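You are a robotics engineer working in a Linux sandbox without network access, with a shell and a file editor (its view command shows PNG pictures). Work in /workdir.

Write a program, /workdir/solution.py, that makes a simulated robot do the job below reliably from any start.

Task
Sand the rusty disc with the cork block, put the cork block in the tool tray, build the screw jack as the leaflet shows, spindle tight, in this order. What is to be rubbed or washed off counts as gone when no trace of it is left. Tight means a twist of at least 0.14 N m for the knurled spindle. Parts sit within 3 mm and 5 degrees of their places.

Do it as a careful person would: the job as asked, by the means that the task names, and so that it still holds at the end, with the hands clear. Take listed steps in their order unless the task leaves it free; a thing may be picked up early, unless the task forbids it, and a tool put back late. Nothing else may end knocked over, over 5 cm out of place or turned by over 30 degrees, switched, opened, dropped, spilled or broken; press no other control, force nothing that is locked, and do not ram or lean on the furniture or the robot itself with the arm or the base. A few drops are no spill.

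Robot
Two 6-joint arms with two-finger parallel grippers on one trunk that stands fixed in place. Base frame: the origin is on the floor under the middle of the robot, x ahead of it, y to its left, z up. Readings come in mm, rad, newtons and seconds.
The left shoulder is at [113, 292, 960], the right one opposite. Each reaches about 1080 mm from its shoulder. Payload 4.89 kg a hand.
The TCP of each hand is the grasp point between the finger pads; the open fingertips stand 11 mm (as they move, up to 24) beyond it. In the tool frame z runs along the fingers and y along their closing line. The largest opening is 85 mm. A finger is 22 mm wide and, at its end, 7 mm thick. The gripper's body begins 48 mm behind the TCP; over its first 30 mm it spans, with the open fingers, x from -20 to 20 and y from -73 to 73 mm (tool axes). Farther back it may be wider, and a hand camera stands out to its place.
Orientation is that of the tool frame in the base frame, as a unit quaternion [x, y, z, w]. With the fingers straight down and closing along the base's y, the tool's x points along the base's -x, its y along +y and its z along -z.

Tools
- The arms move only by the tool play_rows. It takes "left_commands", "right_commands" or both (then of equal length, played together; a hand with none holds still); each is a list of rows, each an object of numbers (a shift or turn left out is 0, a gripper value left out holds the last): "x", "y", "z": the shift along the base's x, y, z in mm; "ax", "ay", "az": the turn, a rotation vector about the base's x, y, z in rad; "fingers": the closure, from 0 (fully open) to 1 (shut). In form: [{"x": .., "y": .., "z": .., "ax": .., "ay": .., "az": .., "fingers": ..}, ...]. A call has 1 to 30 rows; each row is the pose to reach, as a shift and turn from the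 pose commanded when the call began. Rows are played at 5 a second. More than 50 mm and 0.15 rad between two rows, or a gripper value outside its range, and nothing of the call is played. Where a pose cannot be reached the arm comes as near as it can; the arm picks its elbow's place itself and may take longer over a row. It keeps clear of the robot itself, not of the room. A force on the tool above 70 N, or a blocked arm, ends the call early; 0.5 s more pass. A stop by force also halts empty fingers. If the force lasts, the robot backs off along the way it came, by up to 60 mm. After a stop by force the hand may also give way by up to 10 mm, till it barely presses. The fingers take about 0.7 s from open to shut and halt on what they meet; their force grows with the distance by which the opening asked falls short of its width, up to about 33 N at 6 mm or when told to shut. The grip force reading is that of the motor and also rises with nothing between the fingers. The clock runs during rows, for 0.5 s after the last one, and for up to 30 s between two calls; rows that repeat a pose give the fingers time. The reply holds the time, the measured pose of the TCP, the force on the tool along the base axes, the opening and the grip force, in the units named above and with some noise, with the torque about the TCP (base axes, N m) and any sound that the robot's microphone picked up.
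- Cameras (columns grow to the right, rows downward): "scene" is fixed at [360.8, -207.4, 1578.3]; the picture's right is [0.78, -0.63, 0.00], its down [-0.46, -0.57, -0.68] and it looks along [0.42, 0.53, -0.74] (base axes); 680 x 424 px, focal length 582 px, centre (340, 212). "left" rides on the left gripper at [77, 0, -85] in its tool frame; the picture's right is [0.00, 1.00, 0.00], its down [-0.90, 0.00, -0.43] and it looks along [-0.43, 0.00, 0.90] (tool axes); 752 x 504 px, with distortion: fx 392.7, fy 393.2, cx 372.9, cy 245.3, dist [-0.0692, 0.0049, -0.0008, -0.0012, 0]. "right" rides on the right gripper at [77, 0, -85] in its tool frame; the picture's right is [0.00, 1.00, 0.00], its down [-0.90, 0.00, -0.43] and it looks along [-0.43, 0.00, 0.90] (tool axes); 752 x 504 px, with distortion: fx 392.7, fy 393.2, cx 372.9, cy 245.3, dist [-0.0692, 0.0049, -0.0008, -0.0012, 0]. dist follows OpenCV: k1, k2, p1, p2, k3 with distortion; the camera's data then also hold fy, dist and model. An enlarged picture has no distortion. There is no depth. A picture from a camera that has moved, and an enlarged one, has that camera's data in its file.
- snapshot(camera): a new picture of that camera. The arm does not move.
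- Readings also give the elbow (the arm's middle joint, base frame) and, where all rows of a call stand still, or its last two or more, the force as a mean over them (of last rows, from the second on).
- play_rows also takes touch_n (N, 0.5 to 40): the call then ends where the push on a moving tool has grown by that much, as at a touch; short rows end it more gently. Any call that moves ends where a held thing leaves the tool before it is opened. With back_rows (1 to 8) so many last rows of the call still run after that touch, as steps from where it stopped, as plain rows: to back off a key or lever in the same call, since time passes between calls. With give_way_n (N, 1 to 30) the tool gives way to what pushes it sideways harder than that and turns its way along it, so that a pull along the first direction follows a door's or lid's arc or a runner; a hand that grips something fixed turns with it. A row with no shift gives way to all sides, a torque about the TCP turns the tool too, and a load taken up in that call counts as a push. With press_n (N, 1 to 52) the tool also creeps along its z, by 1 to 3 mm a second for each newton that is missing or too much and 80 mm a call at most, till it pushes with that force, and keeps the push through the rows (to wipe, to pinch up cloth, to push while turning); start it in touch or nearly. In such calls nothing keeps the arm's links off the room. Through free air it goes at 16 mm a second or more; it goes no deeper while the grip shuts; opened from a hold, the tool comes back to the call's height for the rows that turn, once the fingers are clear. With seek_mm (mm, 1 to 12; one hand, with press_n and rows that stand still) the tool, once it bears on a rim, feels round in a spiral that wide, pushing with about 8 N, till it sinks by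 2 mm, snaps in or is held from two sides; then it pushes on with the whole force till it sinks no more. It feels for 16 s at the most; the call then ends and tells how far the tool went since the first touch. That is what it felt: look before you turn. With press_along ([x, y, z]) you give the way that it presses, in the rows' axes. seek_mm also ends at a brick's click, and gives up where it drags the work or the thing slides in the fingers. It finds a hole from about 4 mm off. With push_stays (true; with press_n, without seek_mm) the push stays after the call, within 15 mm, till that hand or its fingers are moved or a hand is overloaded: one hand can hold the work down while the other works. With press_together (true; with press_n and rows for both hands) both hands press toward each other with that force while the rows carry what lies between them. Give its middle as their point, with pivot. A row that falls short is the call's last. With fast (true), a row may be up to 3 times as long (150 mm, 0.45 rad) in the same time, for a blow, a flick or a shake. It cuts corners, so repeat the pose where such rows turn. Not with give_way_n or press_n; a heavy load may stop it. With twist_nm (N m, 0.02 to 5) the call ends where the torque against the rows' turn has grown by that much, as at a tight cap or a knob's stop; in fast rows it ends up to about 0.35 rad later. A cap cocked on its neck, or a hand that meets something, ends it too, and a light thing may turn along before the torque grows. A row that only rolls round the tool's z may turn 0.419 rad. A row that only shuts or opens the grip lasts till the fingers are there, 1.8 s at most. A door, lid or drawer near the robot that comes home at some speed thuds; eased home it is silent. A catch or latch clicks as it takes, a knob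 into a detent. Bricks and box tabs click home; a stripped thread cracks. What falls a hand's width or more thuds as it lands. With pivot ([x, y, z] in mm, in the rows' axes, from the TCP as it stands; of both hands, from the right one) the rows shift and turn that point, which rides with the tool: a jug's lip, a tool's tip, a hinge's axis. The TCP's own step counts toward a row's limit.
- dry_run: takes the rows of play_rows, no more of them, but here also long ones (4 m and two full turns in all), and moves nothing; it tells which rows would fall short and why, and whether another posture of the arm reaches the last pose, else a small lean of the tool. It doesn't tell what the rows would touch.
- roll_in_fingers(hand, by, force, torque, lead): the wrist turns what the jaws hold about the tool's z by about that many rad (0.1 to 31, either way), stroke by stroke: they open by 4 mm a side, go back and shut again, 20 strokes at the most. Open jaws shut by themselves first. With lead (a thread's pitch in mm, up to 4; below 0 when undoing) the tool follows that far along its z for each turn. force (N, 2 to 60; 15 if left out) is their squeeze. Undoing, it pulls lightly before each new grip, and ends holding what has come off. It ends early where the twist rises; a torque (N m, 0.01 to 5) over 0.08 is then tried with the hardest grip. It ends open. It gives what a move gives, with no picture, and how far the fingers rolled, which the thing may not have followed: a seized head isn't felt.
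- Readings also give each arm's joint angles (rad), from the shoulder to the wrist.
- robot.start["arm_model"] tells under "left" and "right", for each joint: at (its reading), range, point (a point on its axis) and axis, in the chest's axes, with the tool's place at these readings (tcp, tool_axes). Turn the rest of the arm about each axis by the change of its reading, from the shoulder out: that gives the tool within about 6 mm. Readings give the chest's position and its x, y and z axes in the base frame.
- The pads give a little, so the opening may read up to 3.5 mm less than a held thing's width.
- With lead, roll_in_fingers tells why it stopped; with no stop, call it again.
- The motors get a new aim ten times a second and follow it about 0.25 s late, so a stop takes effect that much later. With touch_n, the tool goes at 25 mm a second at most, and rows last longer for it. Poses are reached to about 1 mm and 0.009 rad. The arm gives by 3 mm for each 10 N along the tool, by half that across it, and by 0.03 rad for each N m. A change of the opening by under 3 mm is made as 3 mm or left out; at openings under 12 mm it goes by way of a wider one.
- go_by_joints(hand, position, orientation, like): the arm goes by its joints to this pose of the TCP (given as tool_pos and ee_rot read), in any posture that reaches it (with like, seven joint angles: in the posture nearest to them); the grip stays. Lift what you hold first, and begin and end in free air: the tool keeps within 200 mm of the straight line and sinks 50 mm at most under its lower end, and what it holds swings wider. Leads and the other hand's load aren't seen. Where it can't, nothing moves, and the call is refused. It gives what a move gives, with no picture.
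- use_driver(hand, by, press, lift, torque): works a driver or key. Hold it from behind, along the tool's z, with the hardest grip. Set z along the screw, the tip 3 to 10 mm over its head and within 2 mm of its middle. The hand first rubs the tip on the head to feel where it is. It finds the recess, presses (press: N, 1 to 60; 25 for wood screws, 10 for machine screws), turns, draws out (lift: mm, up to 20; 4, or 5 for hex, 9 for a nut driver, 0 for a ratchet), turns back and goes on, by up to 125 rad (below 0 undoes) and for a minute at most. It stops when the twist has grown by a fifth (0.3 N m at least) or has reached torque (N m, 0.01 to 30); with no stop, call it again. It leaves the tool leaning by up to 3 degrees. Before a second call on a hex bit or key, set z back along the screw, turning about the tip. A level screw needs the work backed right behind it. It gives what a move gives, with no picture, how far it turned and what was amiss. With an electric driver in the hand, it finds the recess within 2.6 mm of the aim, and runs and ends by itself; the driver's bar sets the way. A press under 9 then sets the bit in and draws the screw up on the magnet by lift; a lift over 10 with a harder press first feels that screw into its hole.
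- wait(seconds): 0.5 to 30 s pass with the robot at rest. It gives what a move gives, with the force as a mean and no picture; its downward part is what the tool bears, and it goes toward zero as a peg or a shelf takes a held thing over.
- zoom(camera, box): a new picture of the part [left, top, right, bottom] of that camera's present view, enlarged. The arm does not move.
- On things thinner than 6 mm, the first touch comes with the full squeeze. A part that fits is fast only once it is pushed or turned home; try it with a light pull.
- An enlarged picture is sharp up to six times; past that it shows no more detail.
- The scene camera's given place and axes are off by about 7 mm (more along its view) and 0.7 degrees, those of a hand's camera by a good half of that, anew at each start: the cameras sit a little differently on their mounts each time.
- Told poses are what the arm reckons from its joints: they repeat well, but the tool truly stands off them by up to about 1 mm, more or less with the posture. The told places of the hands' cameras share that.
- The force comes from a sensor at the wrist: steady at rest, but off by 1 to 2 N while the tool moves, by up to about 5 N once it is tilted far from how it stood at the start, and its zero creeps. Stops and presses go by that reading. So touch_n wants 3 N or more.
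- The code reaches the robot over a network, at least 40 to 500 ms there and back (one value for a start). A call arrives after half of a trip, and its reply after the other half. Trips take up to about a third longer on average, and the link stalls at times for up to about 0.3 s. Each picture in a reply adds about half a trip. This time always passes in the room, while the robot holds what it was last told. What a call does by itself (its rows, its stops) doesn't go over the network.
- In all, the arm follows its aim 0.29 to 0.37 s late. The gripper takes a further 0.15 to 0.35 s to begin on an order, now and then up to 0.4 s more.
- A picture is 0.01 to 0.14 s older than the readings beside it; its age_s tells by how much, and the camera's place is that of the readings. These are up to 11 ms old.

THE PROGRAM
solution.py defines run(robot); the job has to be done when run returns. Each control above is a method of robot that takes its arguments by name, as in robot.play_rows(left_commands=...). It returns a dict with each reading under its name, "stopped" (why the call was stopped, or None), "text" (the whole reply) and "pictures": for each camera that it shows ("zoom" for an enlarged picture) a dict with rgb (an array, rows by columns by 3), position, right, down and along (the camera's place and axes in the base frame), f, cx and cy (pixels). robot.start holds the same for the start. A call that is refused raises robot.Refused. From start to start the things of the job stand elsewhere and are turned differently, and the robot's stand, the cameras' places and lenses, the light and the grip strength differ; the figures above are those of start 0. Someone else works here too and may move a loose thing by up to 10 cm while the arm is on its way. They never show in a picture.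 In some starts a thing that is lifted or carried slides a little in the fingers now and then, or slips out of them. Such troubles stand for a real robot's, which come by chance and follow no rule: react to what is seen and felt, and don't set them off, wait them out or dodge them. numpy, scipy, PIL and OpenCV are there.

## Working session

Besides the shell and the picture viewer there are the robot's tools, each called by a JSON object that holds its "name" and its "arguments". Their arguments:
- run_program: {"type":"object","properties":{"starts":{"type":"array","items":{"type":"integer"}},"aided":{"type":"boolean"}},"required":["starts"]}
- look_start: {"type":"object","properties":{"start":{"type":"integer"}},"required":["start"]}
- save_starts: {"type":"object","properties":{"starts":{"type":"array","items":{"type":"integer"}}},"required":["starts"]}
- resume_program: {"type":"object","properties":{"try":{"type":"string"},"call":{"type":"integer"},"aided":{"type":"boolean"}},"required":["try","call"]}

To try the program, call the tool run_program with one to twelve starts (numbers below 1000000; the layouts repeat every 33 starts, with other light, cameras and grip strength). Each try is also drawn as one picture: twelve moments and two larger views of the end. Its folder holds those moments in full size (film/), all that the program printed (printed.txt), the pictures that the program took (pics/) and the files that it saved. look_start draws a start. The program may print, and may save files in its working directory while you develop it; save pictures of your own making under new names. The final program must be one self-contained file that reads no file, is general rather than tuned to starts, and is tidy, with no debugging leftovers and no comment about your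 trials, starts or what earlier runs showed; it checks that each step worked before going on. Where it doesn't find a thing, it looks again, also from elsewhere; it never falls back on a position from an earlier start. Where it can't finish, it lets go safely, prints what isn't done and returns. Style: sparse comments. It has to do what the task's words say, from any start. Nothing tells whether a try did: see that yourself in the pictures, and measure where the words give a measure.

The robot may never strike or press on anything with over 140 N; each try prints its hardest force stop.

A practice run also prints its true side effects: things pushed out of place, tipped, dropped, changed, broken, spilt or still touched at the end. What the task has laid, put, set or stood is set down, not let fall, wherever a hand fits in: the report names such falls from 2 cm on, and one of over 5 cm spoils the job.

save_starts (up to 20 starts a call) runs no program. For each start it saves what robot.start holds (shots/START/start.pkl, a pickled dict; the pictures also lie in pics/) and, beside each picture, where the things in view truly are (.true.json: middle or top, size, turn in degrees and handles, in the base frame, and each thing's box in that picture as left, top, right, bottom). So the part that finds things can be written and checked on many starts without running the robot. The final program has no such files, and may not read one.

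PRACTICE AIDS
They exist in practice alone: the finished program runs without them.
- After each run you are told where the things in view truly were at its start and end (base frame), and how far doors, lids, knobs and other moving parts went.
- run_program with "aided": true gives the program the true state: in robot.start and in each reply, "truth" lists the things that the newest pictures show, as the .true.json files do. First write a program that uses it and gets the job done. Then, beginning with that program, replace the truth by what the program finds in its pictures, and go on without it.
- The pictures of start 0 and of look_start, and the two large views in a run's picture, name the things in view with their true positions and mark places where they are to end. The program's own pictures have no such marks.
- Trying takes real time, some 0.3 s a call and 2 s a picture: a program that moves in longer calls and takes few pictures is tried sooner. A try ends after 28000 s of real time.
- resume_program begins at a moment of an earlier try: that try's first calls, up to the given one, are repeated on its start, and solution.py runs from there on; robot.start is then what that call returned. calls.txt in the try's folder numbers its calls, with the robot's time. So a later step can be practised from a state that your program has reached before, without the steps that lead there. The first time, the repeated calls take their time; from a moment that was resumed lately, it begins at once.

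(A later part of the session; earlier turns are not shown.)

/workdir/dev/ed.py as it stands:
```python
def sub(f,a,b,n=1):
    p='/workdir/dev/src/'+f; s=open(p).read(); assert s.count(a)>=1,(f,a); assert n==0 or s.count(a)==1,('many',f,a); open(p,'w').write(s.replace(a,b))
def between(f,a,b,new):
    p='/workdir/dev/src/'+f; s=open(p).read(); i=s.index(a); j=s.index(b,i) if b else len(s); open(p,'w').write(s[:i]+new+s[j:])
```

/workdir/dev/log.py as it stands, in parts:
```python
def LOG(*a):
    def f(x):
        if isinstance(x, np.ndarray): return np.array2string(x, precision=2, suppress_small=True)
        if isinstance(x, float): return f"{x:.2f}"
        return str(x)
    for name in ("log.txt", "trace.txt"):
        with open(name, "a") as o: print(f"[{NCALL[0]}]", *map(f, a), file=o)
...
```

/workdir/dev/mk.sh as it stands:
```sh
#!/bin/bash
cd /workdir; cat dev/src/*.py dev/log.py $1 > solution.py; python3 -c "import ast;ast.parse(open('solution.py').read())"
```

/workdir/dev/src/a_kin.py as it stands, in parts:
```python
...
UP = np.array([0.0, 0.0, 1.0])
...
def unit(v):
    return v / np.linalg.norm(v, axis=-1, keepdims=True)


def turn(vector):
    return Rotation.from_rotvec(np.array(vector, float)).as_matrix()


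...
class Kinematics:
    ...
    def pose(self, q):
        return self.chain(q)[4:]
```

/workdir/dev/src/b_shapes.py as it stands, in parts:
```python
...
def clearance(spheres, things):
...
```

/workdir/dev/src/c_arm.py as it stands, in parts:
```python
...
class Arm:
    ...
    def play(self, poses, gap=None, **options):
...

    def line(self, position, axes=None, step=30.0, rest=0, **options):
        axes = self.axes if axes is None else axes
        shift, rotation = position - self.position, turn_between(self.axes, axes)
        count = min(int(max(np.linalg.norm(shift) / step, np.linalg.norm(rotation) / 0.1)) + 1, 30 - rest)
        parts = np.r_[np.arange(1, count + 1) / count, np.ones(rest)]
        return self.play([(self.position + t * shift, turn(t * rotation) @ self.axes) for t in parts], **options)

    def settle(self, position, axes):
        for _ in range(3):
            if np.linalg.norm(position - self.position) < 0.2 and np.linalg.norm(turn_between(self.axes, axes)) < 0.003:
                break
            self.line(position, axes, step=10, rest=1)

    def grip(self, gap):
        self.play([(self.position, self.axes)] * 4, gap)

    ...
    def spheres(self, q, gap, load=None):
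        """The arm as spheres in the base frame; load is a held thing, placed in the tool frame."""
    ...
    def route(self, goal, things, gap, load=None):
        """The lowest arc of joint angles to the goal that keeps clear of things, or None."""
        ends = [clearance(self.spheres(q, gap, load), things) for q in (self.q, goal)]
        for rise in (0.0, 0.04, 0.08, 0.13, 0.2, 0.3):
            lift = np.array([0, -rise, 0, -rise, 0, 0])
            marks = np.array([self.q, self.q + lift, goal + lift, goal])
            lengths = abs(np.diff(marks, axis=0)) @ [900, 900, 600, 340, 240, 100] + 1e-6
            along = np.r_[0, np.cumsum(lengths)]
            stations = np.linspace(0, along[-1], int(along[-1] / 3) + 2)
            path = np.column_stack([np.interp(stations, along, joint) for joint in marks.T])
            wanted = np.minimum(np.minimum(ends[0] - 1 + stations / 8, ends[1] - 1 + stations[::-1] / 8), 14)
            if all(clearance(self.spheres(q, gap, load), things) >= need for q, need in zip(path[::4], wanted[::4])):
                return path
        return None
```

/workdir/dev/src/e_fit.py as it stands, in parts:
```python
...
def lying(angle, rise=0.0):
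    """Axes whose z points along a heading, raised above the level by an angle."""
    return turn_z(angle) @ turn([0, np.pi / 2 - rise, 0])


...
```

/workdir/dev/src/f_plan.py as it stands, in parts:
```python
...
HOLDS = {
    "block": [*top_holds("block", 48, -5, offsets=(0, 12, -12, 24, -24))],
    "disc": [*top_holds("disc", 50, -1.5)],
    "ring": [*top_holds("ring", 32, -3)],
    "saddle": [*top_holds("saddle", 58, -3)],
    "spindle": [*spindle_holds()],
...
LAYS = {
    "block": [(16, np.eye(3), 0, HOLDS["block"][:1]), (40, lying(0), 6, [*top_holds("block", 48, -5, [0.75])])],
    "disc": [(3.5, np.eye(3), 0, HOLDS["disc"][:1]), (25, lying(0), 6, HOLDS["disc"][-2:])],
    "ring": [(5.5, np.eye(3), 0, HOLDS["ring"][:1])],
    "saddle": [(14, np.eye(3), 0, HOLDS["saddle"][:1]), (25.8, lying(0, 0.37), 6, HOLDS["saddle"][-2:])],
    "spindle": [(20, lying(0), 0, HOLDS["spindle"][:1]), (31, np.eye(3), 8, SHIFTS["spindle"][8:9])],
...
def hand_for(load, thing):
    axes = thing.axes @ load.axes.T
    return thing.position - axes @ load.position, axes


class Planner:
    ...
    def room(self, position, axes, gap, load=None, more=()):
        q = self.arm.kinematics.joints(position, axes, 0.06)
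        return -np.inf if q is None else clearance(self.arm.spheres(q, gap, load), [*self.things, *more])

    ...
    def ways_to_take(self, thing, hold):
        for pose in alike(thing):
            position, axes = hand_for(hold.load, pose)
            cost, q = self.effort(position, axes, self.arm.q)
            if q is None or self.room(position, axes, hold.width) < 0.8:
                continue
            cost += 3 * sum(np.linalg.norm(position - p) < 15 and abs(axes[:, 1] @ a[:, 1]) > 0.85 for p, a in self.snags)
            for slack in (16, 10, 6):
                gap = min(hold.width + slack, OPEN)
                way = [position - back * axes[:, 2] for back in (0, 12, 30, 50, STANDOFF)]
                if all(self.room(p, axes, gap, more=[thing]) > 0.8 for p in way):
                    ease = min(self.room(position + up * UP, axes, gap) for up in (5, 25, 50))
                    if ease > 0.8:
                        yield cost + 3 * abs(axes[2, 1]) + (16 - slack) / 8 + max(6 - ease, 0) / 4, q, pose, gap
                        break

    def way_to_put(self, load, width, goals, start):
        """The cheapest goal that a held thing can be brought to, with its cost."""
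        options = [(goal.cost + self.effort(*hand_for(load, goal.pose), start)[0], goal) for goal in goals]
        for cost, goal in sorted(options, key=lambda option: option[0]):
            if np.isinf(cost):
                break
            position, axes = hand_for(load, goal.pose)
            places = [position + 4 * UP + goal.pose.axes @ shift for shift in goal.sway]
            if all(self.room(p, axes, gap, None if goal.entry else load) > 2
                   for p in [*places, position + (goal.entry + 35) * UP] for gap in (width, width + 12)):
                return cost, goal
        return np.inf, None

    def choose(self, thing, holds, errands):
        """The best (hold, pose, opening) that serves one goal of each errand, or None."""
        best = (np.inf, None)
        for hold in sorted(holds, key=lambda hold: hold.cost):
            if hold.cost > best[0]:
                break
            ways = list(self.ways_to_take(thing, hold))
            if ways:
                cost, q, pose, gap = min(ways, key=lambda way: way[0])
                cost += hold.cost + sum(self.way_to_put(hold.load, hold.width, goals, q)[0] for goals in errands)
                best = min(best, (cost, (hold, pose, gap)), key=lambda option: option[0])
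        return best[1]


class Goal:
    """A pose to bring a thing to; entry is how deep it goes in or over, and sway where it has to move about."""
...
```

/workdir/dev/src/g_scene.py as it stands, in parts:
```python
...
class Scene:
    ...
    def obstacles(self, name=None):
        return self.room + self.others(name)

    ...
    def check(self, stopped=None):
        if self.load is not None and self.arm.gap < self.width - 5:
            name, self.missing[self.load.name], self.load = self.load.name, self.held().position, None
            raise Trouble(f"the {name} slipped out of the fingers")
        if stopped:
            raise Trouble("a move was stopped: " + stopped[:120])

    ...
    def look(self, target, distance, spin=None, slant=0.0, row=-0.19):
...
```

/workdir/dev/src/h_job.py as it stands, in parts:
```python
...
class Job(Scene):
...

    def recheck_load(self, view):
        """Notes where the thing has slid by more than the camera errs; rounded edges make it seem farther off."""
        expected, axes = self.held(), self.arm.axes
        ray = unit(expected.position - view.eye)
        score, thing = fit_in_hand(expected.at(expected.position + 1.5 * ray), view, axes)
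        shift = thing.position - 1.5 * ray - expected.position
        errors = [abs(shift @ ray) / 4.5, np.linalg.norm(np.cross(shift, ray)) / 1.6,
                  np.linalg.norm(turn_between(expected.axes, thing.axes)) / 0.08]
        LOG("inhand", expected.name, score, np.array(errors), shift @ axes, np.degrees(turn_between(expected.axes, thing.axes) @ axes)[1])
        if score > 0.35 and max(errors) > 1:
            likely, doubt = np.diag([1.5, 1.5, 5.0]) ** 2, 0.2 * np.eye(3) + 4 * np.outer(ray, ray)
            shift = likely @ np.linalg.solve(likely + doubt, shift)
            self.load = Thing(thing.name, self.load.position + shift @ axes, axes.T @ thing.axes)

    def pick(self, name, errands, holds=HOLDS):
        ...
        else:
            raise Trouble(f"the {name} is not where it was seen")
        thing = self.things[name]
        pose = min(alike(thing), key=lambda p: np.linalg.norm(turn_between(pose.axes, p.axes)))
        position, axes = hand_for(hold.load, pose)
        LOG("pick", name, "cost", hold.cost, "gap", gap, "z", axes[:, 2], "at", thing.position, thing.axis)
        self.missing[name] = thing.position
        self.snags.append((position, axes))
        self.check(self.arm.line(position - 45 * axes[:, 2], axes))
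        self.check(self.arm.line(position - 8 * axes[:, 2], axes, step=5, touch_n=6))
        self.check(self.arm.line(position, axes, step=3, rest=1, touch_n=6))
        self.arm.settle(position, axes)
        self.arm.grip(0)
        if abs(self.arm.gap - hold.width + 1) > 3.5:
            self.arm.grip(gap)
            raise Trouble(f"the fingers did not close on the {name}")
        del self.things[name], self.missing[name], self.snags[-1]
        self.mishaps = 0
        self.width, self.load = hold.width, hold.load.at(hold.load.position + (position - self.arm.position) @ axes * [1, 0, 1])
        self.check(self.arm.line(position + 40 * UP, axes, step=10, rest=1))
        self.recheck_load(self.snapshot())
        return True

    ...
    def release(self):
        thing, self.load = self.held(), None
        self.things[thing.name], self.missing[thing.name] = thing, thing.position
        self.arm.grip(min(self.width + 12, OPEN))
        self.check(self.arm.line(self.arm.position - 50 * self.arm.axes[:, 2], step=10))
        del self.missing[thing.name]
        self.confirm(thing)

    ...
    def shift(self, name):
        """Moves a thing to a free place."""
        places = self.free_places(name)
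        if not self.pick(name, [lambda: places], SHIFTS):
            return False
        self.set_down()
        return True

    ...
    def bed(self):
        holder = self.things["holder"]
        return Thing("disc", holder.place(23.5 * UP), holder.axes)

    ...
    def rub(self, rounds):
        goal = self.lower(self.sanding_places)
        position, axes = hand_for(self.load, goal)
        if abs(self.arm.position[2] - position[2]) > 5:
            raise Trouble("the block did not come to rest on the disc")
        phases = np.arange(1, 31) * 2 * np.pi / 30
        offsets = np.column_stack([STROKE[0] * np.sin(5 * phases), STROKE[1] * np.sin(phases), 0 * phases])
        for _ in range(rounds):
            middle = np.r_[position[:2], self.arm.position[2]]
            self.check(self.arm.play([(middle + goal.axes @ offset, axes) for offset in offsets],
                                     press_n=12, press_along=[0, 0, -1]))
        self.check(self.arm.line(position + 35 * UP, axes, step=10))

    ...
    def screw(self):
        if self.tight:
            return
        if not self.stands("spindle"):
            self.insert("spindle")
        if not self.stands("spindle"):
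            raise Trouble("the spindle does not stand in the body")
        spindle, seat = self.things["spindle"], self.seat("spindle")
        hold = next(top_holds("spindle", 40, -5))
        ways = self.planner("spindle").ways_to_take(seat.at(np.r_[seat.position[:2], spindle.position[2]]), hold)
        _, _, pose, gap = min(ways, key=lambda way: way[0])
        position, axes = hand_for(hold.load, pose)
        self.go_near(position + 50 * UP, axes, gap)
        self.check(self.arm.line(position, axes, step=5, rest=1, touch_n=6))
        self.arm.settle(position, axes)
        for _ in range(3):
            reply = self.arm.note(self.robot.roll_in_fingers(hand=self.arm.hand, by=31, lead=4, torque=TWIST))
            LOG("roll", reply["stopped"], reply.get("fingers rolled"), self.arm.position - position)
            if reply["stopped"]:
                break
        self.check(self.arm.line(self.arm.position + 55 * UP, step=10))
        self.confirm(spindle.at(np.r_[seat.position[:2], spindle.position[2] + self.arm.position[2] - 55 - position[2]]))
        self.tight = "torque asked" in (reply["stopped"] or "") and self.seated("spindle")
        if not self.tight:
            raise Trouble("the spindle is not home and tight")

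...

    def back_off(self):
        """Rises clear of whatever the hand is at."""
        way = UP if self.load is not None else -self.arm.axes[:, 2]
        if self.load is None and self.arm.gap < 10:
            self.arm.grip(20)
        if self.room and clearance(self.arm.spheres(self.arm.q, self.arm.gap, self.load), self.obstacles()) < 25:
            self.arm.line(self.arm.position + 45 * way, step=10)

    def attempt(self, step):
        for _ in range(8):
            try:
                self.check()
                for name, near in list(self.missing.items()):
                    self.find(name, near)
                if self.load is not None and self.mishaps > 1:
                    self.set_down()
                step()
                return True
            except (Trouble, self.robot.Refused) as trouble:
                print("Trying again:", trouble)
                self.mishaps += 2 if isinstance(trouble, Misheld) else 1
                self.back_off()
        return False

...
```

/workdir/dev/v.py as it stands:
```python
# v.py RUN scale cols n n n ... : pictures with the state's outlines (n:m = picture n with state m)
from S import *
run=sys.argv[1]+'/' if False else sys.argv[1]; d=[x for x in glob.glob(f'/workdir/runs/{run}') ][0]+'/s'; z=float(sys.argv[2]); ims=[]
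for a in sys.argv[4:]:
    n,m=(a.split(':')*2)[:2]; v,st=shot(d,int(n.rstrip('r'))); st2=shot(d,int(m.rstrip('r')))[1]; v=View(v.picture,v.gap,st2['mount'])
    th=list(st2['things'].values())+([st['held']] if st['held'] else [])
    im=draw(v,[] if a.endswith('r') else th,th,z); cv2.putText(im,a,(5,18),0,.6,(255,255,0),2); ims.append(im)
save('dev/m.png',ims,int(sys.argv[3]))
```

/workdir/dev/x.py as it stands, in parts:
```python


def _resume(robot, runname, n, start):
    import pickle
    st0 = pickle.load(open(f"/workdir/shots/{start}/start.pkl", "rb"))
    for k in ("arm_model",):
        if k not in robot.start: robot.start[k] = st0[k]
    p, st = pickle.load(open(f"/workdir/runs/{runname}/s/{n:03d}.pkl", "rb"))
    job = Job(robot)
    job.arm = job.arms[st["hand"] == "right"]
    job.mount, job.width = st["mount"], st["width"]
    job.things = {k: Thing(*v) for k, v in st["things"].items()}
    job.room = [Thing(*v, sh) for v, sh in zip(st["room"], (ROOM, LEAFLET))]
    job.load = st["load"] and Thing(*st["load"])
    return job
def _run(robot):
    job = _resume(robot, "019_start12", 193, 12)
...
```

```bash
cd /workdir/dev && python3 - <<'E'
from ed import *
sub('c_arm.py','''    def line(self, position, axes=None, step=30.0, rest=0, **options):
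''','''    def line(self, position, axes=None, step=10.0, rest=0, touch_n=20):
        """A short, slow move that ends at a touch; gives why it was stopped, if it was."""
''')
sub('c_arm.py','''        return self.play([(self.position + t * shift, turn(t * rotation) @ self.axes) for t in parts], **options)''',
'''        return self.play([(self.position + t * shift, turn(t * rotation) @ self.axes) for t in parts], touch_n=touch_n)''')
sub('c_arm.py','self.line(position, axes, step=10, rest=1)','self.line(position, axes, rest=1)')
sub('c_arm.py','for rise in (0.0, 0.04, 0.08, 0.13, 0.2, 0.3):','for slope, rise in product((0.125, 0.02), (0.0, 0.04, 0.08, 0.13, 0.2, 0.3)):')
sub('c_arm.py','''            wanted = np.minimum(np.minimum(ends[0] - 1 + stations / 8, ends[1] - 1 + stations[::-1] / 8), 14)
''','''            wanted = np.minimum(np.minimum(ends[0] + slope * stations, ends[1] + slope * stations[::-1]) - 1, 14)
''')
sub('f_plan.py','''                        yield cost + 3 * abs(axes[2, 1]) + (16 - slack) / 8 + max(6 - ease, 0) / 4, q, pose, gap
''','''                        cost += max(6 - ease, 0) / 4 + max(15 - self.room(way[-1], axes, gap), 0) / 8
                        yield cost + 3 * abs(axes[2, 1]) + (16 - slack) / 8, q, pose, gap
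''')
between('f_plan.py','''        for cost, goal in sorted(options''','''    def choose(''','''        best = (np.inf, None)
        for cost, goal in sorted(options, key=lambda option: option[0]):
            if cost >= best[0]:
                break
            position, axes = hand_for(load, goal.pose)
            above, carried = position + (goal.entry + 28) * UP, None if goal.entry else load
            places = [above, *(position + 4 * UP + goal.pose.axes @ shift for shift in goal.sway)]
            if all(self.room(p, axes, gap, carried) > 2 for p in places for gap in (width, width + 12)):
                cost += max(12 - self.room(above, axes, width, carried), 0) / 6
                best = min(best, (cost, goal), key=lambda option: option[0])
        return best

''')
sub('h_job.py','''        self.check(self.arm.line(position - 45 * axes[:, 2], axes))
        self.check(self.arm.line(position - 8''','''        self.check(self.arm.line(position - 8''')
sub('h_job.py','axes, step=10, rest=1))','axes, rest=1))')
sub('h_job.py','''        self.check(self.arm.line(self.arm.position - 50 * self.arm.axes[:, 2], step=10))
''','''        self.check(self.clear_off())
''')
sub('h_job.py','35 * UP, axes, step=10))','35 * UP, axes))')
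sub('h_job.py','55 * UP, step=10))','55 * UP))')
sub('h_job.py','''    def recheck_load(''','''    def clear_off(self):
        """Moves the hand up or back, whichever has more room; gives why it was stopped, if both were."""
        arm, planner = self.arm, self.planner()
        ways = [UP] if self.load is not None else [-arm.axes[:, 2], unit(UP - arm.axes[:, 2]), UP]

        def crowding(way):
            rooms = np.array([planner.room(arm.position + far * way, arm.axes, arm.gap) for far in (8, 20, 35, 50)])
            return np.exp(-np.maximum(rooms, -10) / 4).sum()

        for way in sorted(ways, key=crowding):
            stopped = arm.line(arm.position + 50 * way, touch_n=10)
            if not stopped:
                break
        return stopped

    def recheck_load(''')
between('h_job.py','''    def back_off(''','''    def attempt(''','''    def back_off(self):
        if self.load is None and self.arm.gap < 10:
            self.arm.grip(20)
        if self.room and clearance(self.arm.spheres(self.arm.q, self.arm.gap, self.load), self.obstacles()) < 25:
            self.clear_off()

''')
E
grep -n "\.line(" src/*.py; cd ..; dev/mk.sh dev/x.py; python3 dev/t17.py | cut -c1-150; cat dev/par.sh; dev/par.sh dev/t9.py | cut -c1-200 | tail -30
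```

```text
src/c_arm.py:58:            self.line(position, axes, rest=1)
src/h_job.py:29:            stopped = arm.line(arm.position + 50 * way, touch_n=10)
src/h_job.py:74:        self.check(self.arm.line(position - 8 * axes[:, 2], axes, step=5, touch_n=6))
src/h_job.py:75:        self.check(self.arm.line(position, axes, step=3, rest=1, touch_n=6))
src/h_job.py:84:        self.check(self.arm.line(position + 40 * UP, axes, rest=1))
src/h_job.py:109:        if not self.arm.line(above, axes, step=5, rest=1, touch_n=6):
src/h_job.py:111:            self.arm.line(position - 8 * UP, axes, step=1.5, touch_n=5)
src/h_job.py:215:        self.check(self.arm.line(position + 35 * UP, axes))
src/h_job.py:299:        self.check(self.arm.line(position, axes, step=5, rest=1, touch_n=6))
src/h_job.py:306:        self.check(self.arm.line(self.arm.position + 55 * UP))
block
   [-0.52  0.   -0.85] [-0.43 -0.74 -0.52] 6.330129870270547 [735.37 230.62 779.89] [-1.  0.  0.] 1.1973481178283691
  direct [ 0.43  0.74 -0.52]
block
   [ 0.52  0.   -0.85] [ 0.74 -0.43 -0.52] 6.520173651925299 [735.34 180.62 779.89] [-1.  0.  0.] 1.2119905948638916
  direct [-0.37 -0.63 -0.68]
block
  direct [-0.46 -0.72 -0.52]
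saddle
   [ 0.46  0.79 -0.41] [ 0.62  0.36 -0.7 ] 6.238929854219998 [735.37 230.62 765.69] [-0.93  0.    0.36] 1.7315778732299805
  direct [-0.56 -0.26 -0.78]
saddle
  direct [-0.41 -0.64 -0.65]
saddle
   [-0.17  0.37 -0.91] [ 0.62  0.36 -0.7 ] 6.2753343771995125 [735.37 230.62 765.69] [-0.93  0.    0.36] 1.4596319198608398
  direct [-0.56 -0.26 -0.78]
ring
  direct [ 0.46  0.72 -0.52]
ring
  direct [ 0.56  0.65 -0.52]
spindle
  direct [ 0.  0. -1.]
#!/bin/bash
python3 $1 0 1 2 3 4 5 6 7 8 9 10 11 > dev/a.txt 2>&1 & python3 $1 12 13 14 15 17 18 19 20 23 27 31 32 > dev/b.txt 2>&1; wait; cat dev/a.txt dev/b.txt
Traceback (most recent call last):
  File "/workdir/dev/t9.py", line 20, in <module>
    p=J.planner(n).choose(J.things[n],HOLDS[n],[e() for e in er])
                                                ~^^
  File "/workdir/dev/t9.py", line 19, in <lambda>
    er=[J.sanding_places,J.tray_places] if n=='block' else [lambda:seat(n,THREAD_TRAVEL*(n=='spindle'))]
                                                                          ^^^^^^^^^^^^^
NameError: name 'THREAD_TRAVEL' is not defined
Traceback (most recent call last):
  File "/workdir/dev/t9.py", line 20, in <module>
    p=J.planner(n).choose(J.things[n],HOLDS[n],[e() for e in er])
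                                                ~^^
  File "/workdir/dev/t9.py", line 19, in <lambda>
    er=[J.sanding_places,J.tray_places] if n=='block' else [lambda:seat(n,THREAD_TRAVEL*(n=='spindle'))]
                                                                          ^^^^^^^^^^^^^
NameError: name 'THREAD_TRAVEL' is not defined
```

{"name": "resume_program", "arguments": {"try": "019_start12", "call": 194}}

```text
start 12: the program ran to its end; ended at 626 s after 68 calls; force stops 0; side effects: none; picture: runs/021_start12/film.png
truly, at the start (base frame, mm): cork block middle [666.0, 400.0, 756.0], turned -2.0 degrees; rusty disc middle [805.0, 175.0, 763.0], turned 0.0 degrees; tool tray top [746.0, 80.0, 744.0], turned -90.0 degrees; thrust ring middle [725.0, 480.0, 773.0], turned -90.0 degrees; jack saddle middle [624.0, 514.0, 754.0], turned 53.0 degrees; knurled spindle middle [739.0, 541.0, 760.0], turned 138.0 degrees; vice screw bar middle [430.0, 585.0, 846.0], turned to 0.0 degrees (shut 0.0, open 200.0); vice jaw middle [430.0, 660.0, 870.0], slid to 0.0 (shut 0.0, open 80.0); tool tray middle [746.0, 80.0, 747.0], turned -90.0 degrees; top tool cabinet drawer middle [769.0, -400.0, 872.0], slid to 0.0 (shut 0.0, open 375.0)
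truly, at the end (base frame, mm): cork block middle [745.0, 80.0, 760.0], turned -179.0 degrees; rusty disc middle [821.0, 310.0, 871.0], turned -74.0 degrees; tool tray top [746.0, 80.0, 744.0], turned -90.0 degrees; thrust ring middle [820.0, 310.0, 838.0], turned -120.0 degrees; jack saddle middle [820.0, 310.0, 857.0], turned 69.0 degrees; knurled spindle middle [820.0, 310.0, 826.0], turned -119.0 degrees; jack leaflet middle [983.0, 293.0, 873.0], turned -89.0 degrees; tool tray middle [746.0, 80.0, 747.0], turned -90.0 degrees; top tool cabinet drawer middle [769.0, -400.0, 872.0], slid to 0.0 (shut 0.0, open 375.0)
truly, parts that move: vice screw bar turns from 0 (shut) to 200 (open) degrees: 0 at the start, 0 to 0 on the way, 0 at the end; vice jaw slides from 0 (shut) to 80 (open) mm: 0 at the start, 0 to 0 on the way, 0 at the end; top tool cabinet drawer slides from 0 (shut) to 375 (open) mm: 0 at the start, 0 to 0 on the way, 0 at the end
Trying again: the disc slipped out of the fingers
True True
```

```bash
cd /workdir && cut -c1-200 runs/021_start12/log.txt; grep -c "" runs/021_start12/trace.txt; grep stopped runs/021_start12/trace.txt | cut -c1-200; ls runs/021_start12/s | grep png | tr '\n' ' '; sed -i 's/THREAD_TRAVEL/15.7/' dev/t9.py; dev/par.sh dev/t9.py | cut -c1-220 | tail -30
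```

```text
[0] PRINT Trying again: the disc slipped out of the fingers
[3] find disc 0.96 [795.26 236.15 743.68] [0. 0. 1.]
[7] examine disc 0.91 [795.17 238.13 747.51] [-0.09  1.98  3.83] [0.   0.03 1.  ]
[7] face [ 0. -0. -1.]
[10] update disc 0.92 [ 0.03 -0.5  -0.  ]
[10] pick disc cost 3.00 gap 66 z [-0.18  0.66 -0.73] at [795.19 237.63 747.69] [ 0. -0. -1.]
[18] inhand disc 0.74 [0.18 0.24 0.41] [ 0.73  0.31 -0.45] 1.87
[20] inhand disc 0.80 [0.46 0.08 0.36] [-1.48 -0.08  1.46] -1.66
[20] lower disc shift [0. 0. 0.] z [ 0.63 -0.37 -0.68]
[25] touch [ 0.12  0.07 -0.54] [-0.8  0.2  1.5]
[31] examine disc 0.75 [685.98 234.08 764.47] [ 0.81  3.93 -0.14] [-1.   -0.    0.01]
[31] face [ 0.86 -0.51  0.01]
[33] update disc 0.85 [-0.29  0.58 -0.  ]
[33] pick disc cost 3.00 gap 66 z [-0.55  0.53 -0.65] at [685.69 234.66 764.46] [ 0.86 -0.51 -0.02]
[41] inhand disc 0.82 [0.65 0.1  0.09] [ 1.62  0.19 -2.43] 0.35
[43] inhand disc 0.77 [0.32 0.35 0.49] [-0.41  0.2   1.47] -2.21
[43] update saddle 0.81 [0.47 0.91 0.02]
[43] lower disc shift [0.47 0.91 0.02] z [ 0.34  0.59 -0.73]
[48] touch [0.05 0.02 0.  ] [ 1.5  0.5 -1. ]
[54] examine disc 0.96 [820.67 310.71 872.29] [-0.38 -0.47 -0.64] [ 0.09 -0.16  0.98]
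[54] face [-0.  0.  1.]
[54] seated? disc [-0.02  0.42 -0.01] 0.00
[58] examine tray 0.94 [746.31  79.73 739.94] [-0.28 -0.19 -0.03] [ 0. -0.  1.]
[62] examine block 0.95 [745.04  79.82 759.92] [ 0.24 -0.41 -0.14] [ 0.01 -0.    1.  ]
[66] examine disc 0.97 [820.28 310.55 870.42] [-0.13 -0.17  0.25] [ 0.03 -0.01  1.  ]
[66] face [-0.  0.  1.]
[66] stowed? [ 1.26 -0.09  3.99] [41.51 24.52  0.01]
[66] seated? disc [-0.02  0.27 -0.02] 0.00
[66] PRINT True True
[68] cpu 14.42
98
[25] play_rows {'left_commands': 9, 'touch_n': 5} cpu 8 546.7 [666.4, 241.0, 771.2] [-0.8, 0.2, 1.5] [0.04, 0.01, 0.07] 50.0 ["stopped in row 7 (left hand): the force on the tool changed by as much as
[48] play_rows {'left_commands': 11, 'touch_n': 5} cpu 11 589.2 [817.6, 305.4, 893.8] [1.5, 0.5, -1.0] [0.1, 0.07, 0.13] 49.6 ["stopped in row 9 (left hand): the force on the tool changed by as much a
003.png 005.png 007.png 010.png 018.png 020.png 029.png 031.png 033.png 041.png 043.png 052.png 054.png 056.png 058.png 060.png 062.png 064.png 066.png 068.png  0 body 0.79 1.0 hol 0.75 6s [ 75. -60.] | blo NONE shift spi w40 g56 5s | spi NONE shift spi w40 g56 2s | rin c0.0 l0 g16 0s | sad c0.0 l0 g16 0s | dis c2.2 l32 g16 0s
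 1 body 0.79 0.8 hol 0.83 6s [ 75. -63.] | blo c0.0 l0 g16 0s | spi NONE shift spi w40 g56 2s | rin c0.0 l0 g16 0s | sad c0.0 l0 g16 0s | dis c2.2 l32 g16 0s
 2 body 0.82 0.6 hol 0.81 6s [87. 40.] | blo c0.0 l0 g16 0s | spi c0.0 l45 g16 0s | rin c0.0 l0 g16 0s | sad c0.0 l0 g16 0s | dis c2.2 l32 g16 0s
 3 body 0.83 0.4 hol 0.82 6s [ 63. -12.] | blo c0.0 l0 g16 0s | spi NONE shift spi w16 g32 2s | rin c0.0 l0 g16 0s | sad c0.0 l0 g16 0s | dis c2.2 l32 g16 0s
 4 body 0.82 1.9 hol 0.83 6s [ 78. -17.] | blo c0.0 l0 g16 0s | spi c0.0 l21 g16 0s | rin c0.0 l0 g16 0s | sad c0.0 l0 g16 0s | dis c2.2 l32 g16 0s
 5 body 0.82 0.8 hol 0.81 6s [ 67. -44.] | blo c0.8 l0 g16 0s | spi c0.0 l46 g16 0s | rin c0.0 l0 g16 0s | sad c0.0 l0 g16 0s | dis c2.2 l32 g16 0s
 6 body 0.78 0.8 hol 0.82 6s [ 59. -80.] | blo c0.0 l0 g16 0s | spi NONE shift spi w40 g56 2s | rin c0.0 l0 g16 0s | sad c0.0 l0 g16 0s | dis c2.2 l32 g16 0s
 7 body 0.84 0.3 hol 0.84 6s [63. 44.] | blo c0.0 l0 g16 0s | spi NONE shift spi w16 g32 2s | rin c0.0 l0 g16 0s | sad c0.0 l0 g16 0s | dis c2.2 l32 g16 0s
 8 body 0.81 0.8 hol 0.82 6s [79. 28.] | blo c1.5 l22 g16 2s | spi NONE shift spi w16 g32 2s | rin c0.8 l11 g16 0s | sad c2.2 l32 g16 0s | dis c2.2 l32 g16 0s
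 9 body 0.85 1.9 hol 0.85 6s [ 58. -35.] | blo c0.0 l0 g16 0s | spi c0.3 l37 g16 0s | rin c0.0 l0 g16 0s | sad c0.0 l0 g16 0s | dis c2.2 l32 g16 0s
10 body 0.78 1.6 hol 0.81 6s [75. 63.] | blo c0.0 l0 g16 0s | spi NONE shift spi w16 g32 2s | rin c0.0 l0 g16 0s | sad c0.0 l0 g16 0s | dis c2.2 l32 g16 0s
11 body 0.79 2.0 hol 0.85 6s [66. 19.] | blo c0.0 l0 g16 0s | spi c0.3 l36 g16 0s | rin c0.0 l0 g16 0s | sad c0.0 l0 g16 0s | dis c2.2 l32 g16 0s
12 body 0.83 0.4 hol 0.84 6s [ 67. -20.] | blo c0.0 l0 g16 0s | spi NONE shift spi w16 g32 2s | rin c0.0 l0 g16 0s | sad c0.0 l0 g16 0s | dis c2.2 l32 g16 1s
13 body 0.84 2.1 hol 0.81 6s [60. 50.] | blo c1.5 l22 g16 1s | spi NONE shift spi w40 g56 2s | rin c0.0 l0 g16 0s | sad c0.0 l0 g16 0s | dis c2.2 l32 g16 0s
14 body 0.84 1.2 hol 0.85 6s [75. 15.] | blo c0.0 l0 g16 0s | spi c0.0 l22 g16 0s | rin c0.0 l0 g16 0s | sad c0.0 l0 g16 0s | dis c2.2 l32 g16 1s
15 body 0.83 1.7 hol 0.82 6s [ 62. -40.] | blo c0.0 l0 g16 0s | spi c1.1 l20 g16 0s | rin c0.0 l0 g16 0s | sad c0.0 l0 g16 0s | dis c2.2 l32 g16 0s
17 body 0.74 1.1 hol 0.85 6s [ 74. -25.] | blo c0.8 l11 g16 1s | spi c0.0 l45 g16 0s | rin c0.0 l0 g16 0s | sad c0.0 l0 g16 0s | dis c2.2 l32 g16 0s
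18 body 0.82 0.7 hol 0.78 6s [ 59. -20.] | blo c0.0 l0 g16 0s | spi c0.0 l45 g16 0s | rin c0.0 l0 g16 0s | sad c0.0 l0 g16 0s | dis c2.2 l32 g16 0s
19 body 0.77 0.2 hol 0.82 6s [ 63. -56.] | blo c0.0 l0 g16 0s | spi NONE shift spi w16 g32 2s | rin c0.0 l0 g16 0s | sad c0.0 l0 g16 0s | dis c2.2 l32 g16 0s
20 body 0.78 1.7 hol 0.80 6s [75. 27.] | blo c0.0 l0 g16 0s | spi NONE shift spi w16 g32 3s | rin c0.0 l0 g16 0s | sad c0.0 l0 g16 0s | dis c2.2 l32 g16 0s
23 body 0.82 1.3 hol 0.84 6s [59. 39.] | blo c0.0 l0 g16 0s | spi c0.0 l21 g16 0s | rin c0.0 l0 g16 0s | sad c0.0 l0 g16 0s | dis c2.2 l32 g16 0s
27 body 0.83 1.5 hol 0.81 6s [ 58. -48.] | blo c0.0 l0 g16 0s | spi NONE shift spi w40 g56 2s | rin c0.0 l0 g16 0s | sad c0.0 l0 g16 0s | dis c2.2 l32 g16 0s
31 body 0.77 0.6 hol 0.77 6s [75. 48.] | blo c0.0 l0 g16 0s | spi NONE shift spi w12 g28 2s | rin c0.0 l0 g16 0s | sad c0.0 l0 g16 0s | dis c2.2 l32 g16 0s
32 body 0.81 1.1 hol 0.86 6s [74.  1.] | blo c0.0 l0 g16 0s | spi c0.3 l39 g16 0s | rin c0.0 l0 g16 0s | sad c0.0 l0 g16 0s | dis c2.2 l32 g16 0s
```

```bash
cd /workdir && python3 dev/v.py 021_start12 0.6 3 7r 20r 29r 33r 43r 66r
```

```text
(no output)
```

View /workdir/dev/m.png

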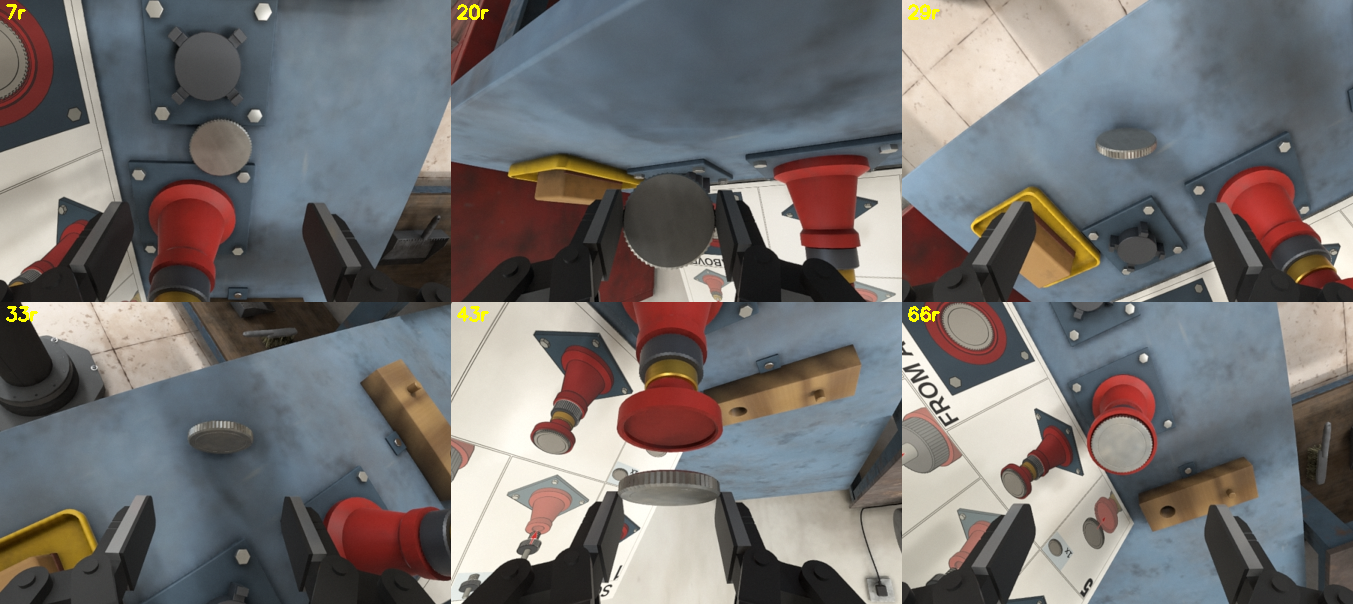

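```bash
cd /workdir && cat > dev/x.py <<'E'
_survey = Job.survey
def _survey2(self):
    _survey(self)
    if getattr(self, "messed", False): return
    self.messed = True
    old = LAYS["ring"]
    LAYS["ring"] = [(16, lying(0), 0, HOLDS["ring"][-2:])]
    LOG("mess ring", self.attempt(lambda: self.shift("ring")))
    LAYS["ring"] = old
    r = self.things["ring"]
    for s in (-2.4, -0.8, 0.8, 2.4):
        self.look(r.position, 190, s, 0.9, row=-0.05)
    LOG("mess disc", self.attempt(lambda: self.shift("disc")))
    self.things["disc"] = self.bed()
Job.survey = _survey2
E
dev/mk.sh dev/x.py
```

```text
(no output)
```

{"name": "run_program", "arguments": {"starts": [20,4,17]}}

```text
start 20: the program ran to its end; ended at 847 s after 384 calls; force stops 0; side effects: none; picture: runs/022_start20/film.png
truly, at the start (base frame, mm): cork block middle [779.0, 256.0, 756.0], turned -170.0 degrees; rusty disc middle [905.0, 225.0, 763.0], turned 0.0 degrees; tool tray top [852.0, 113.0, 744.0], turned -85.0 degrees; thrust ring middle [872.0, 523.0, 773.0], turned -77.0 degrees; jack saddle middle [722.0, 360.0, 754.0], turned -8.0 degrees; knurled spindle middle [930.0, 478.0, 762.0], turned 171.0 degrees; vice screw bar middle [530.0, 635.0, 846.0], turned to 0.0 degrees (shut 0.0, open 200.0); vice jaw middle [530.0, 710.0, 870.0], slid to 0.0 (shut 0.0, open 80.0); tool tray middle [852.0, 113.0, 747.0], turned -85.0 degrees
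truly, at the end (base frame, mm): cork block middle [851.0, 112.0, 760.0], turned -175.0 degrees; rusty disc middle [921.0, 360.0, 871.0], turned -2.0 degrees; tool tray top [852.0, 113.0, 744.0], turned -85.0 degrees; thrust ring middle [920.0, 360.0, 838.0], turned -163.0 degrees; jack saddle middle [920.0, 360.0, 857.0], turned 36.0 degrees; knurled spindle middle [920.0, 360.0, 826.0], turned 50.0 degrees; jack leaflet middle [1088.0, 384.0, 873.0], turned -93.0 degrees; tool tray middle [852.0, 113.0, 747.0], turned -85.0 degrees
truly, parts that move: vice screw bar turns from 0 (shut) to 200 (open) degrees: 0 at the start, 0 to 0 on the way, 0 at the end; vice jaw slides from 0 (shut) to 80 (open) mm: 0 at the start, 0 to 0 on the way, 0 at the end; top tool cabinet drawer slides from 0 (shut) to 375 (open) mm: 0 at the start, 0 to 0 on the way, 0 at the end; second tool cabinet drawer slides from 0 (shut) to 375 (open) mm: 0 at the start, 0 to 0 on the way, 0 at the end
Trying again: the disc does not lie in its holder
Trying again: the spindle slipped out of the fingers
The job is done.

start 4: the program ran to its end; ended at 996 s after 451 calls; force stops 0; side effects: none; picture: runs/022_start4/film.png
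truly, at the start (base frame, mm): cork block middle [766.0, 352.0, 756.0], turned 109.0 degrees; rusty disc middle [905.0, 175.0, 763.0], turned 0.0 degrees; tool tray top [794.0, 59.0, 744.0], turned -88.0 degrees; thrust ring middle [825.0, 480.0, 773.0], turned -90.0 degrees; jack saddle middle [806.0, 168.0, 754.0], turned -17.0 degrees; knurled spindle middle [955.0, 431.0, 762.0], turned -168.0 degrees; vice screw bar middle [530.0, 585.0, 846.0], turned to 0.0 degrees (shut 0.0, open 200.0); vice jaw middle [530.0, 660.0, 870.0], slid to 0.0 (shut 0.0, open 80.0); tool tray middle [794.0, 59.0, 747.0], turned -88.0 degrees
truly, at the end (base frame, mm): cork block middle [796.0, 60.0, 760.0], turned 2.0 degrees; rusty disc middle [921.0, 310.0, 871.0], turned -3.0 degrees; tool tray top [794.0, 59.0, 744.0], turned -88.0 degrees; thrust ring middle [920.0, 310.0, 838.0], turned -180.0 degrees; jack saddle middle [920.0, 310.0, 857.0], turned 13.0 degrees; knurled spindle middle [920.0, 310.0, 826.0], turned 97.0 degrees; jack leaflet middle [1093.0, 289.0, 873.0], turned -91.0 degrees; tool tray middle [794.0, 59.0, 747.0], turned -88.0 degrees; vice screw bar middle [530.0, 585.0, 846.0], turned to 0.0 degrees (shut 0.0, open 200.0)
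truly, parts that move: vice screw bar turns from 0 (shut) to 200 (open) degrees: 0 at the start, 0 to 0 on the way, 0 at the end; vice jaw slides from 0 (shut) to 80 (open) mm: 0 at the start, 0 to 0 on the way, 0 at the end; top tool cabinet drawer slides from 0 (shut) to 375 (open) mm: 0 at the start, 0 to 0 on the way, 0 at the end
Trying again: the disc has left its holder
The job is done.

start 17: the program ran to its end; ended at 949 s after 382 calls; force stops 0; side effects: none; picture: runs/022_start17/film.png
truly, at the start (base frame, mm): cork block middle [649.0, -368.0, 756.0], turned 46.0 degrees; rusty disc middle [658.0, -551.0, 763.0], turned -45.0 degrees; tool tray top [538.0, -535.0, 744.0], turned -44.0 degrees; thrust ring middle [841.0, -296.0, 773.0], turned -148.0 degrees; jack saddle middle [744.0, -388.0, 754.0], turned -83.0 degrees; knurled spindle middle [943.0, -225.0, 760.0], turned 89.0 degrees; tool tray middle [538.0, -535.0, 747.0], turned -44.0 degrees; vice screw bar middle [682.0, 4.0, 846.0], turned to 0.0 degrees (shut 0.0, open 200.0); vice jaw middle [735.0, 57.0, 870.0], slid to 0.0 (shut 0.0, open 80.0)
truly, at the end (base frame, mm): cork block middle [538.0, -535.0, 760.0], turned 34.0 degrees; rusty disc middle [764.0, -466.0, 871.0], turned 3.0 degrees; tool tray top [539.0, -535.0, 744.0], turned -44.0 degrees; thrust ring middle [764.0, -467.0, 838.0], turned 50.0 degrees; jack saddle middle [763.0, -466.0, 857.0], turned -83.0 degrees; knurled spindle middle [764.0, -466.0, 826.0], turned 32.0 degrees; jack leaflet middle [865.0, -603.0, 873.0], turned -135.0 degrees; tool tray middle [539.0, -535.0, 747.0], turned -44.0 degrees
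truly, parts that move: vice screw bar turns from 0 (shut) to 200 (open) degrees: 0 at the start, 0 to 0 on the way, 0 at the end; vice jaw slides from 0 (shut) to 80 (open) mm: 0 at the start, 0 to 0 on the way, 0 at the end; top tool cabinet drawer slides from 0 (shut) to 375 (open) mm: 0 at the start, 0 to 0 on the way, 0 at the end
Trying again: the disc has left its holder
The job is done.
```

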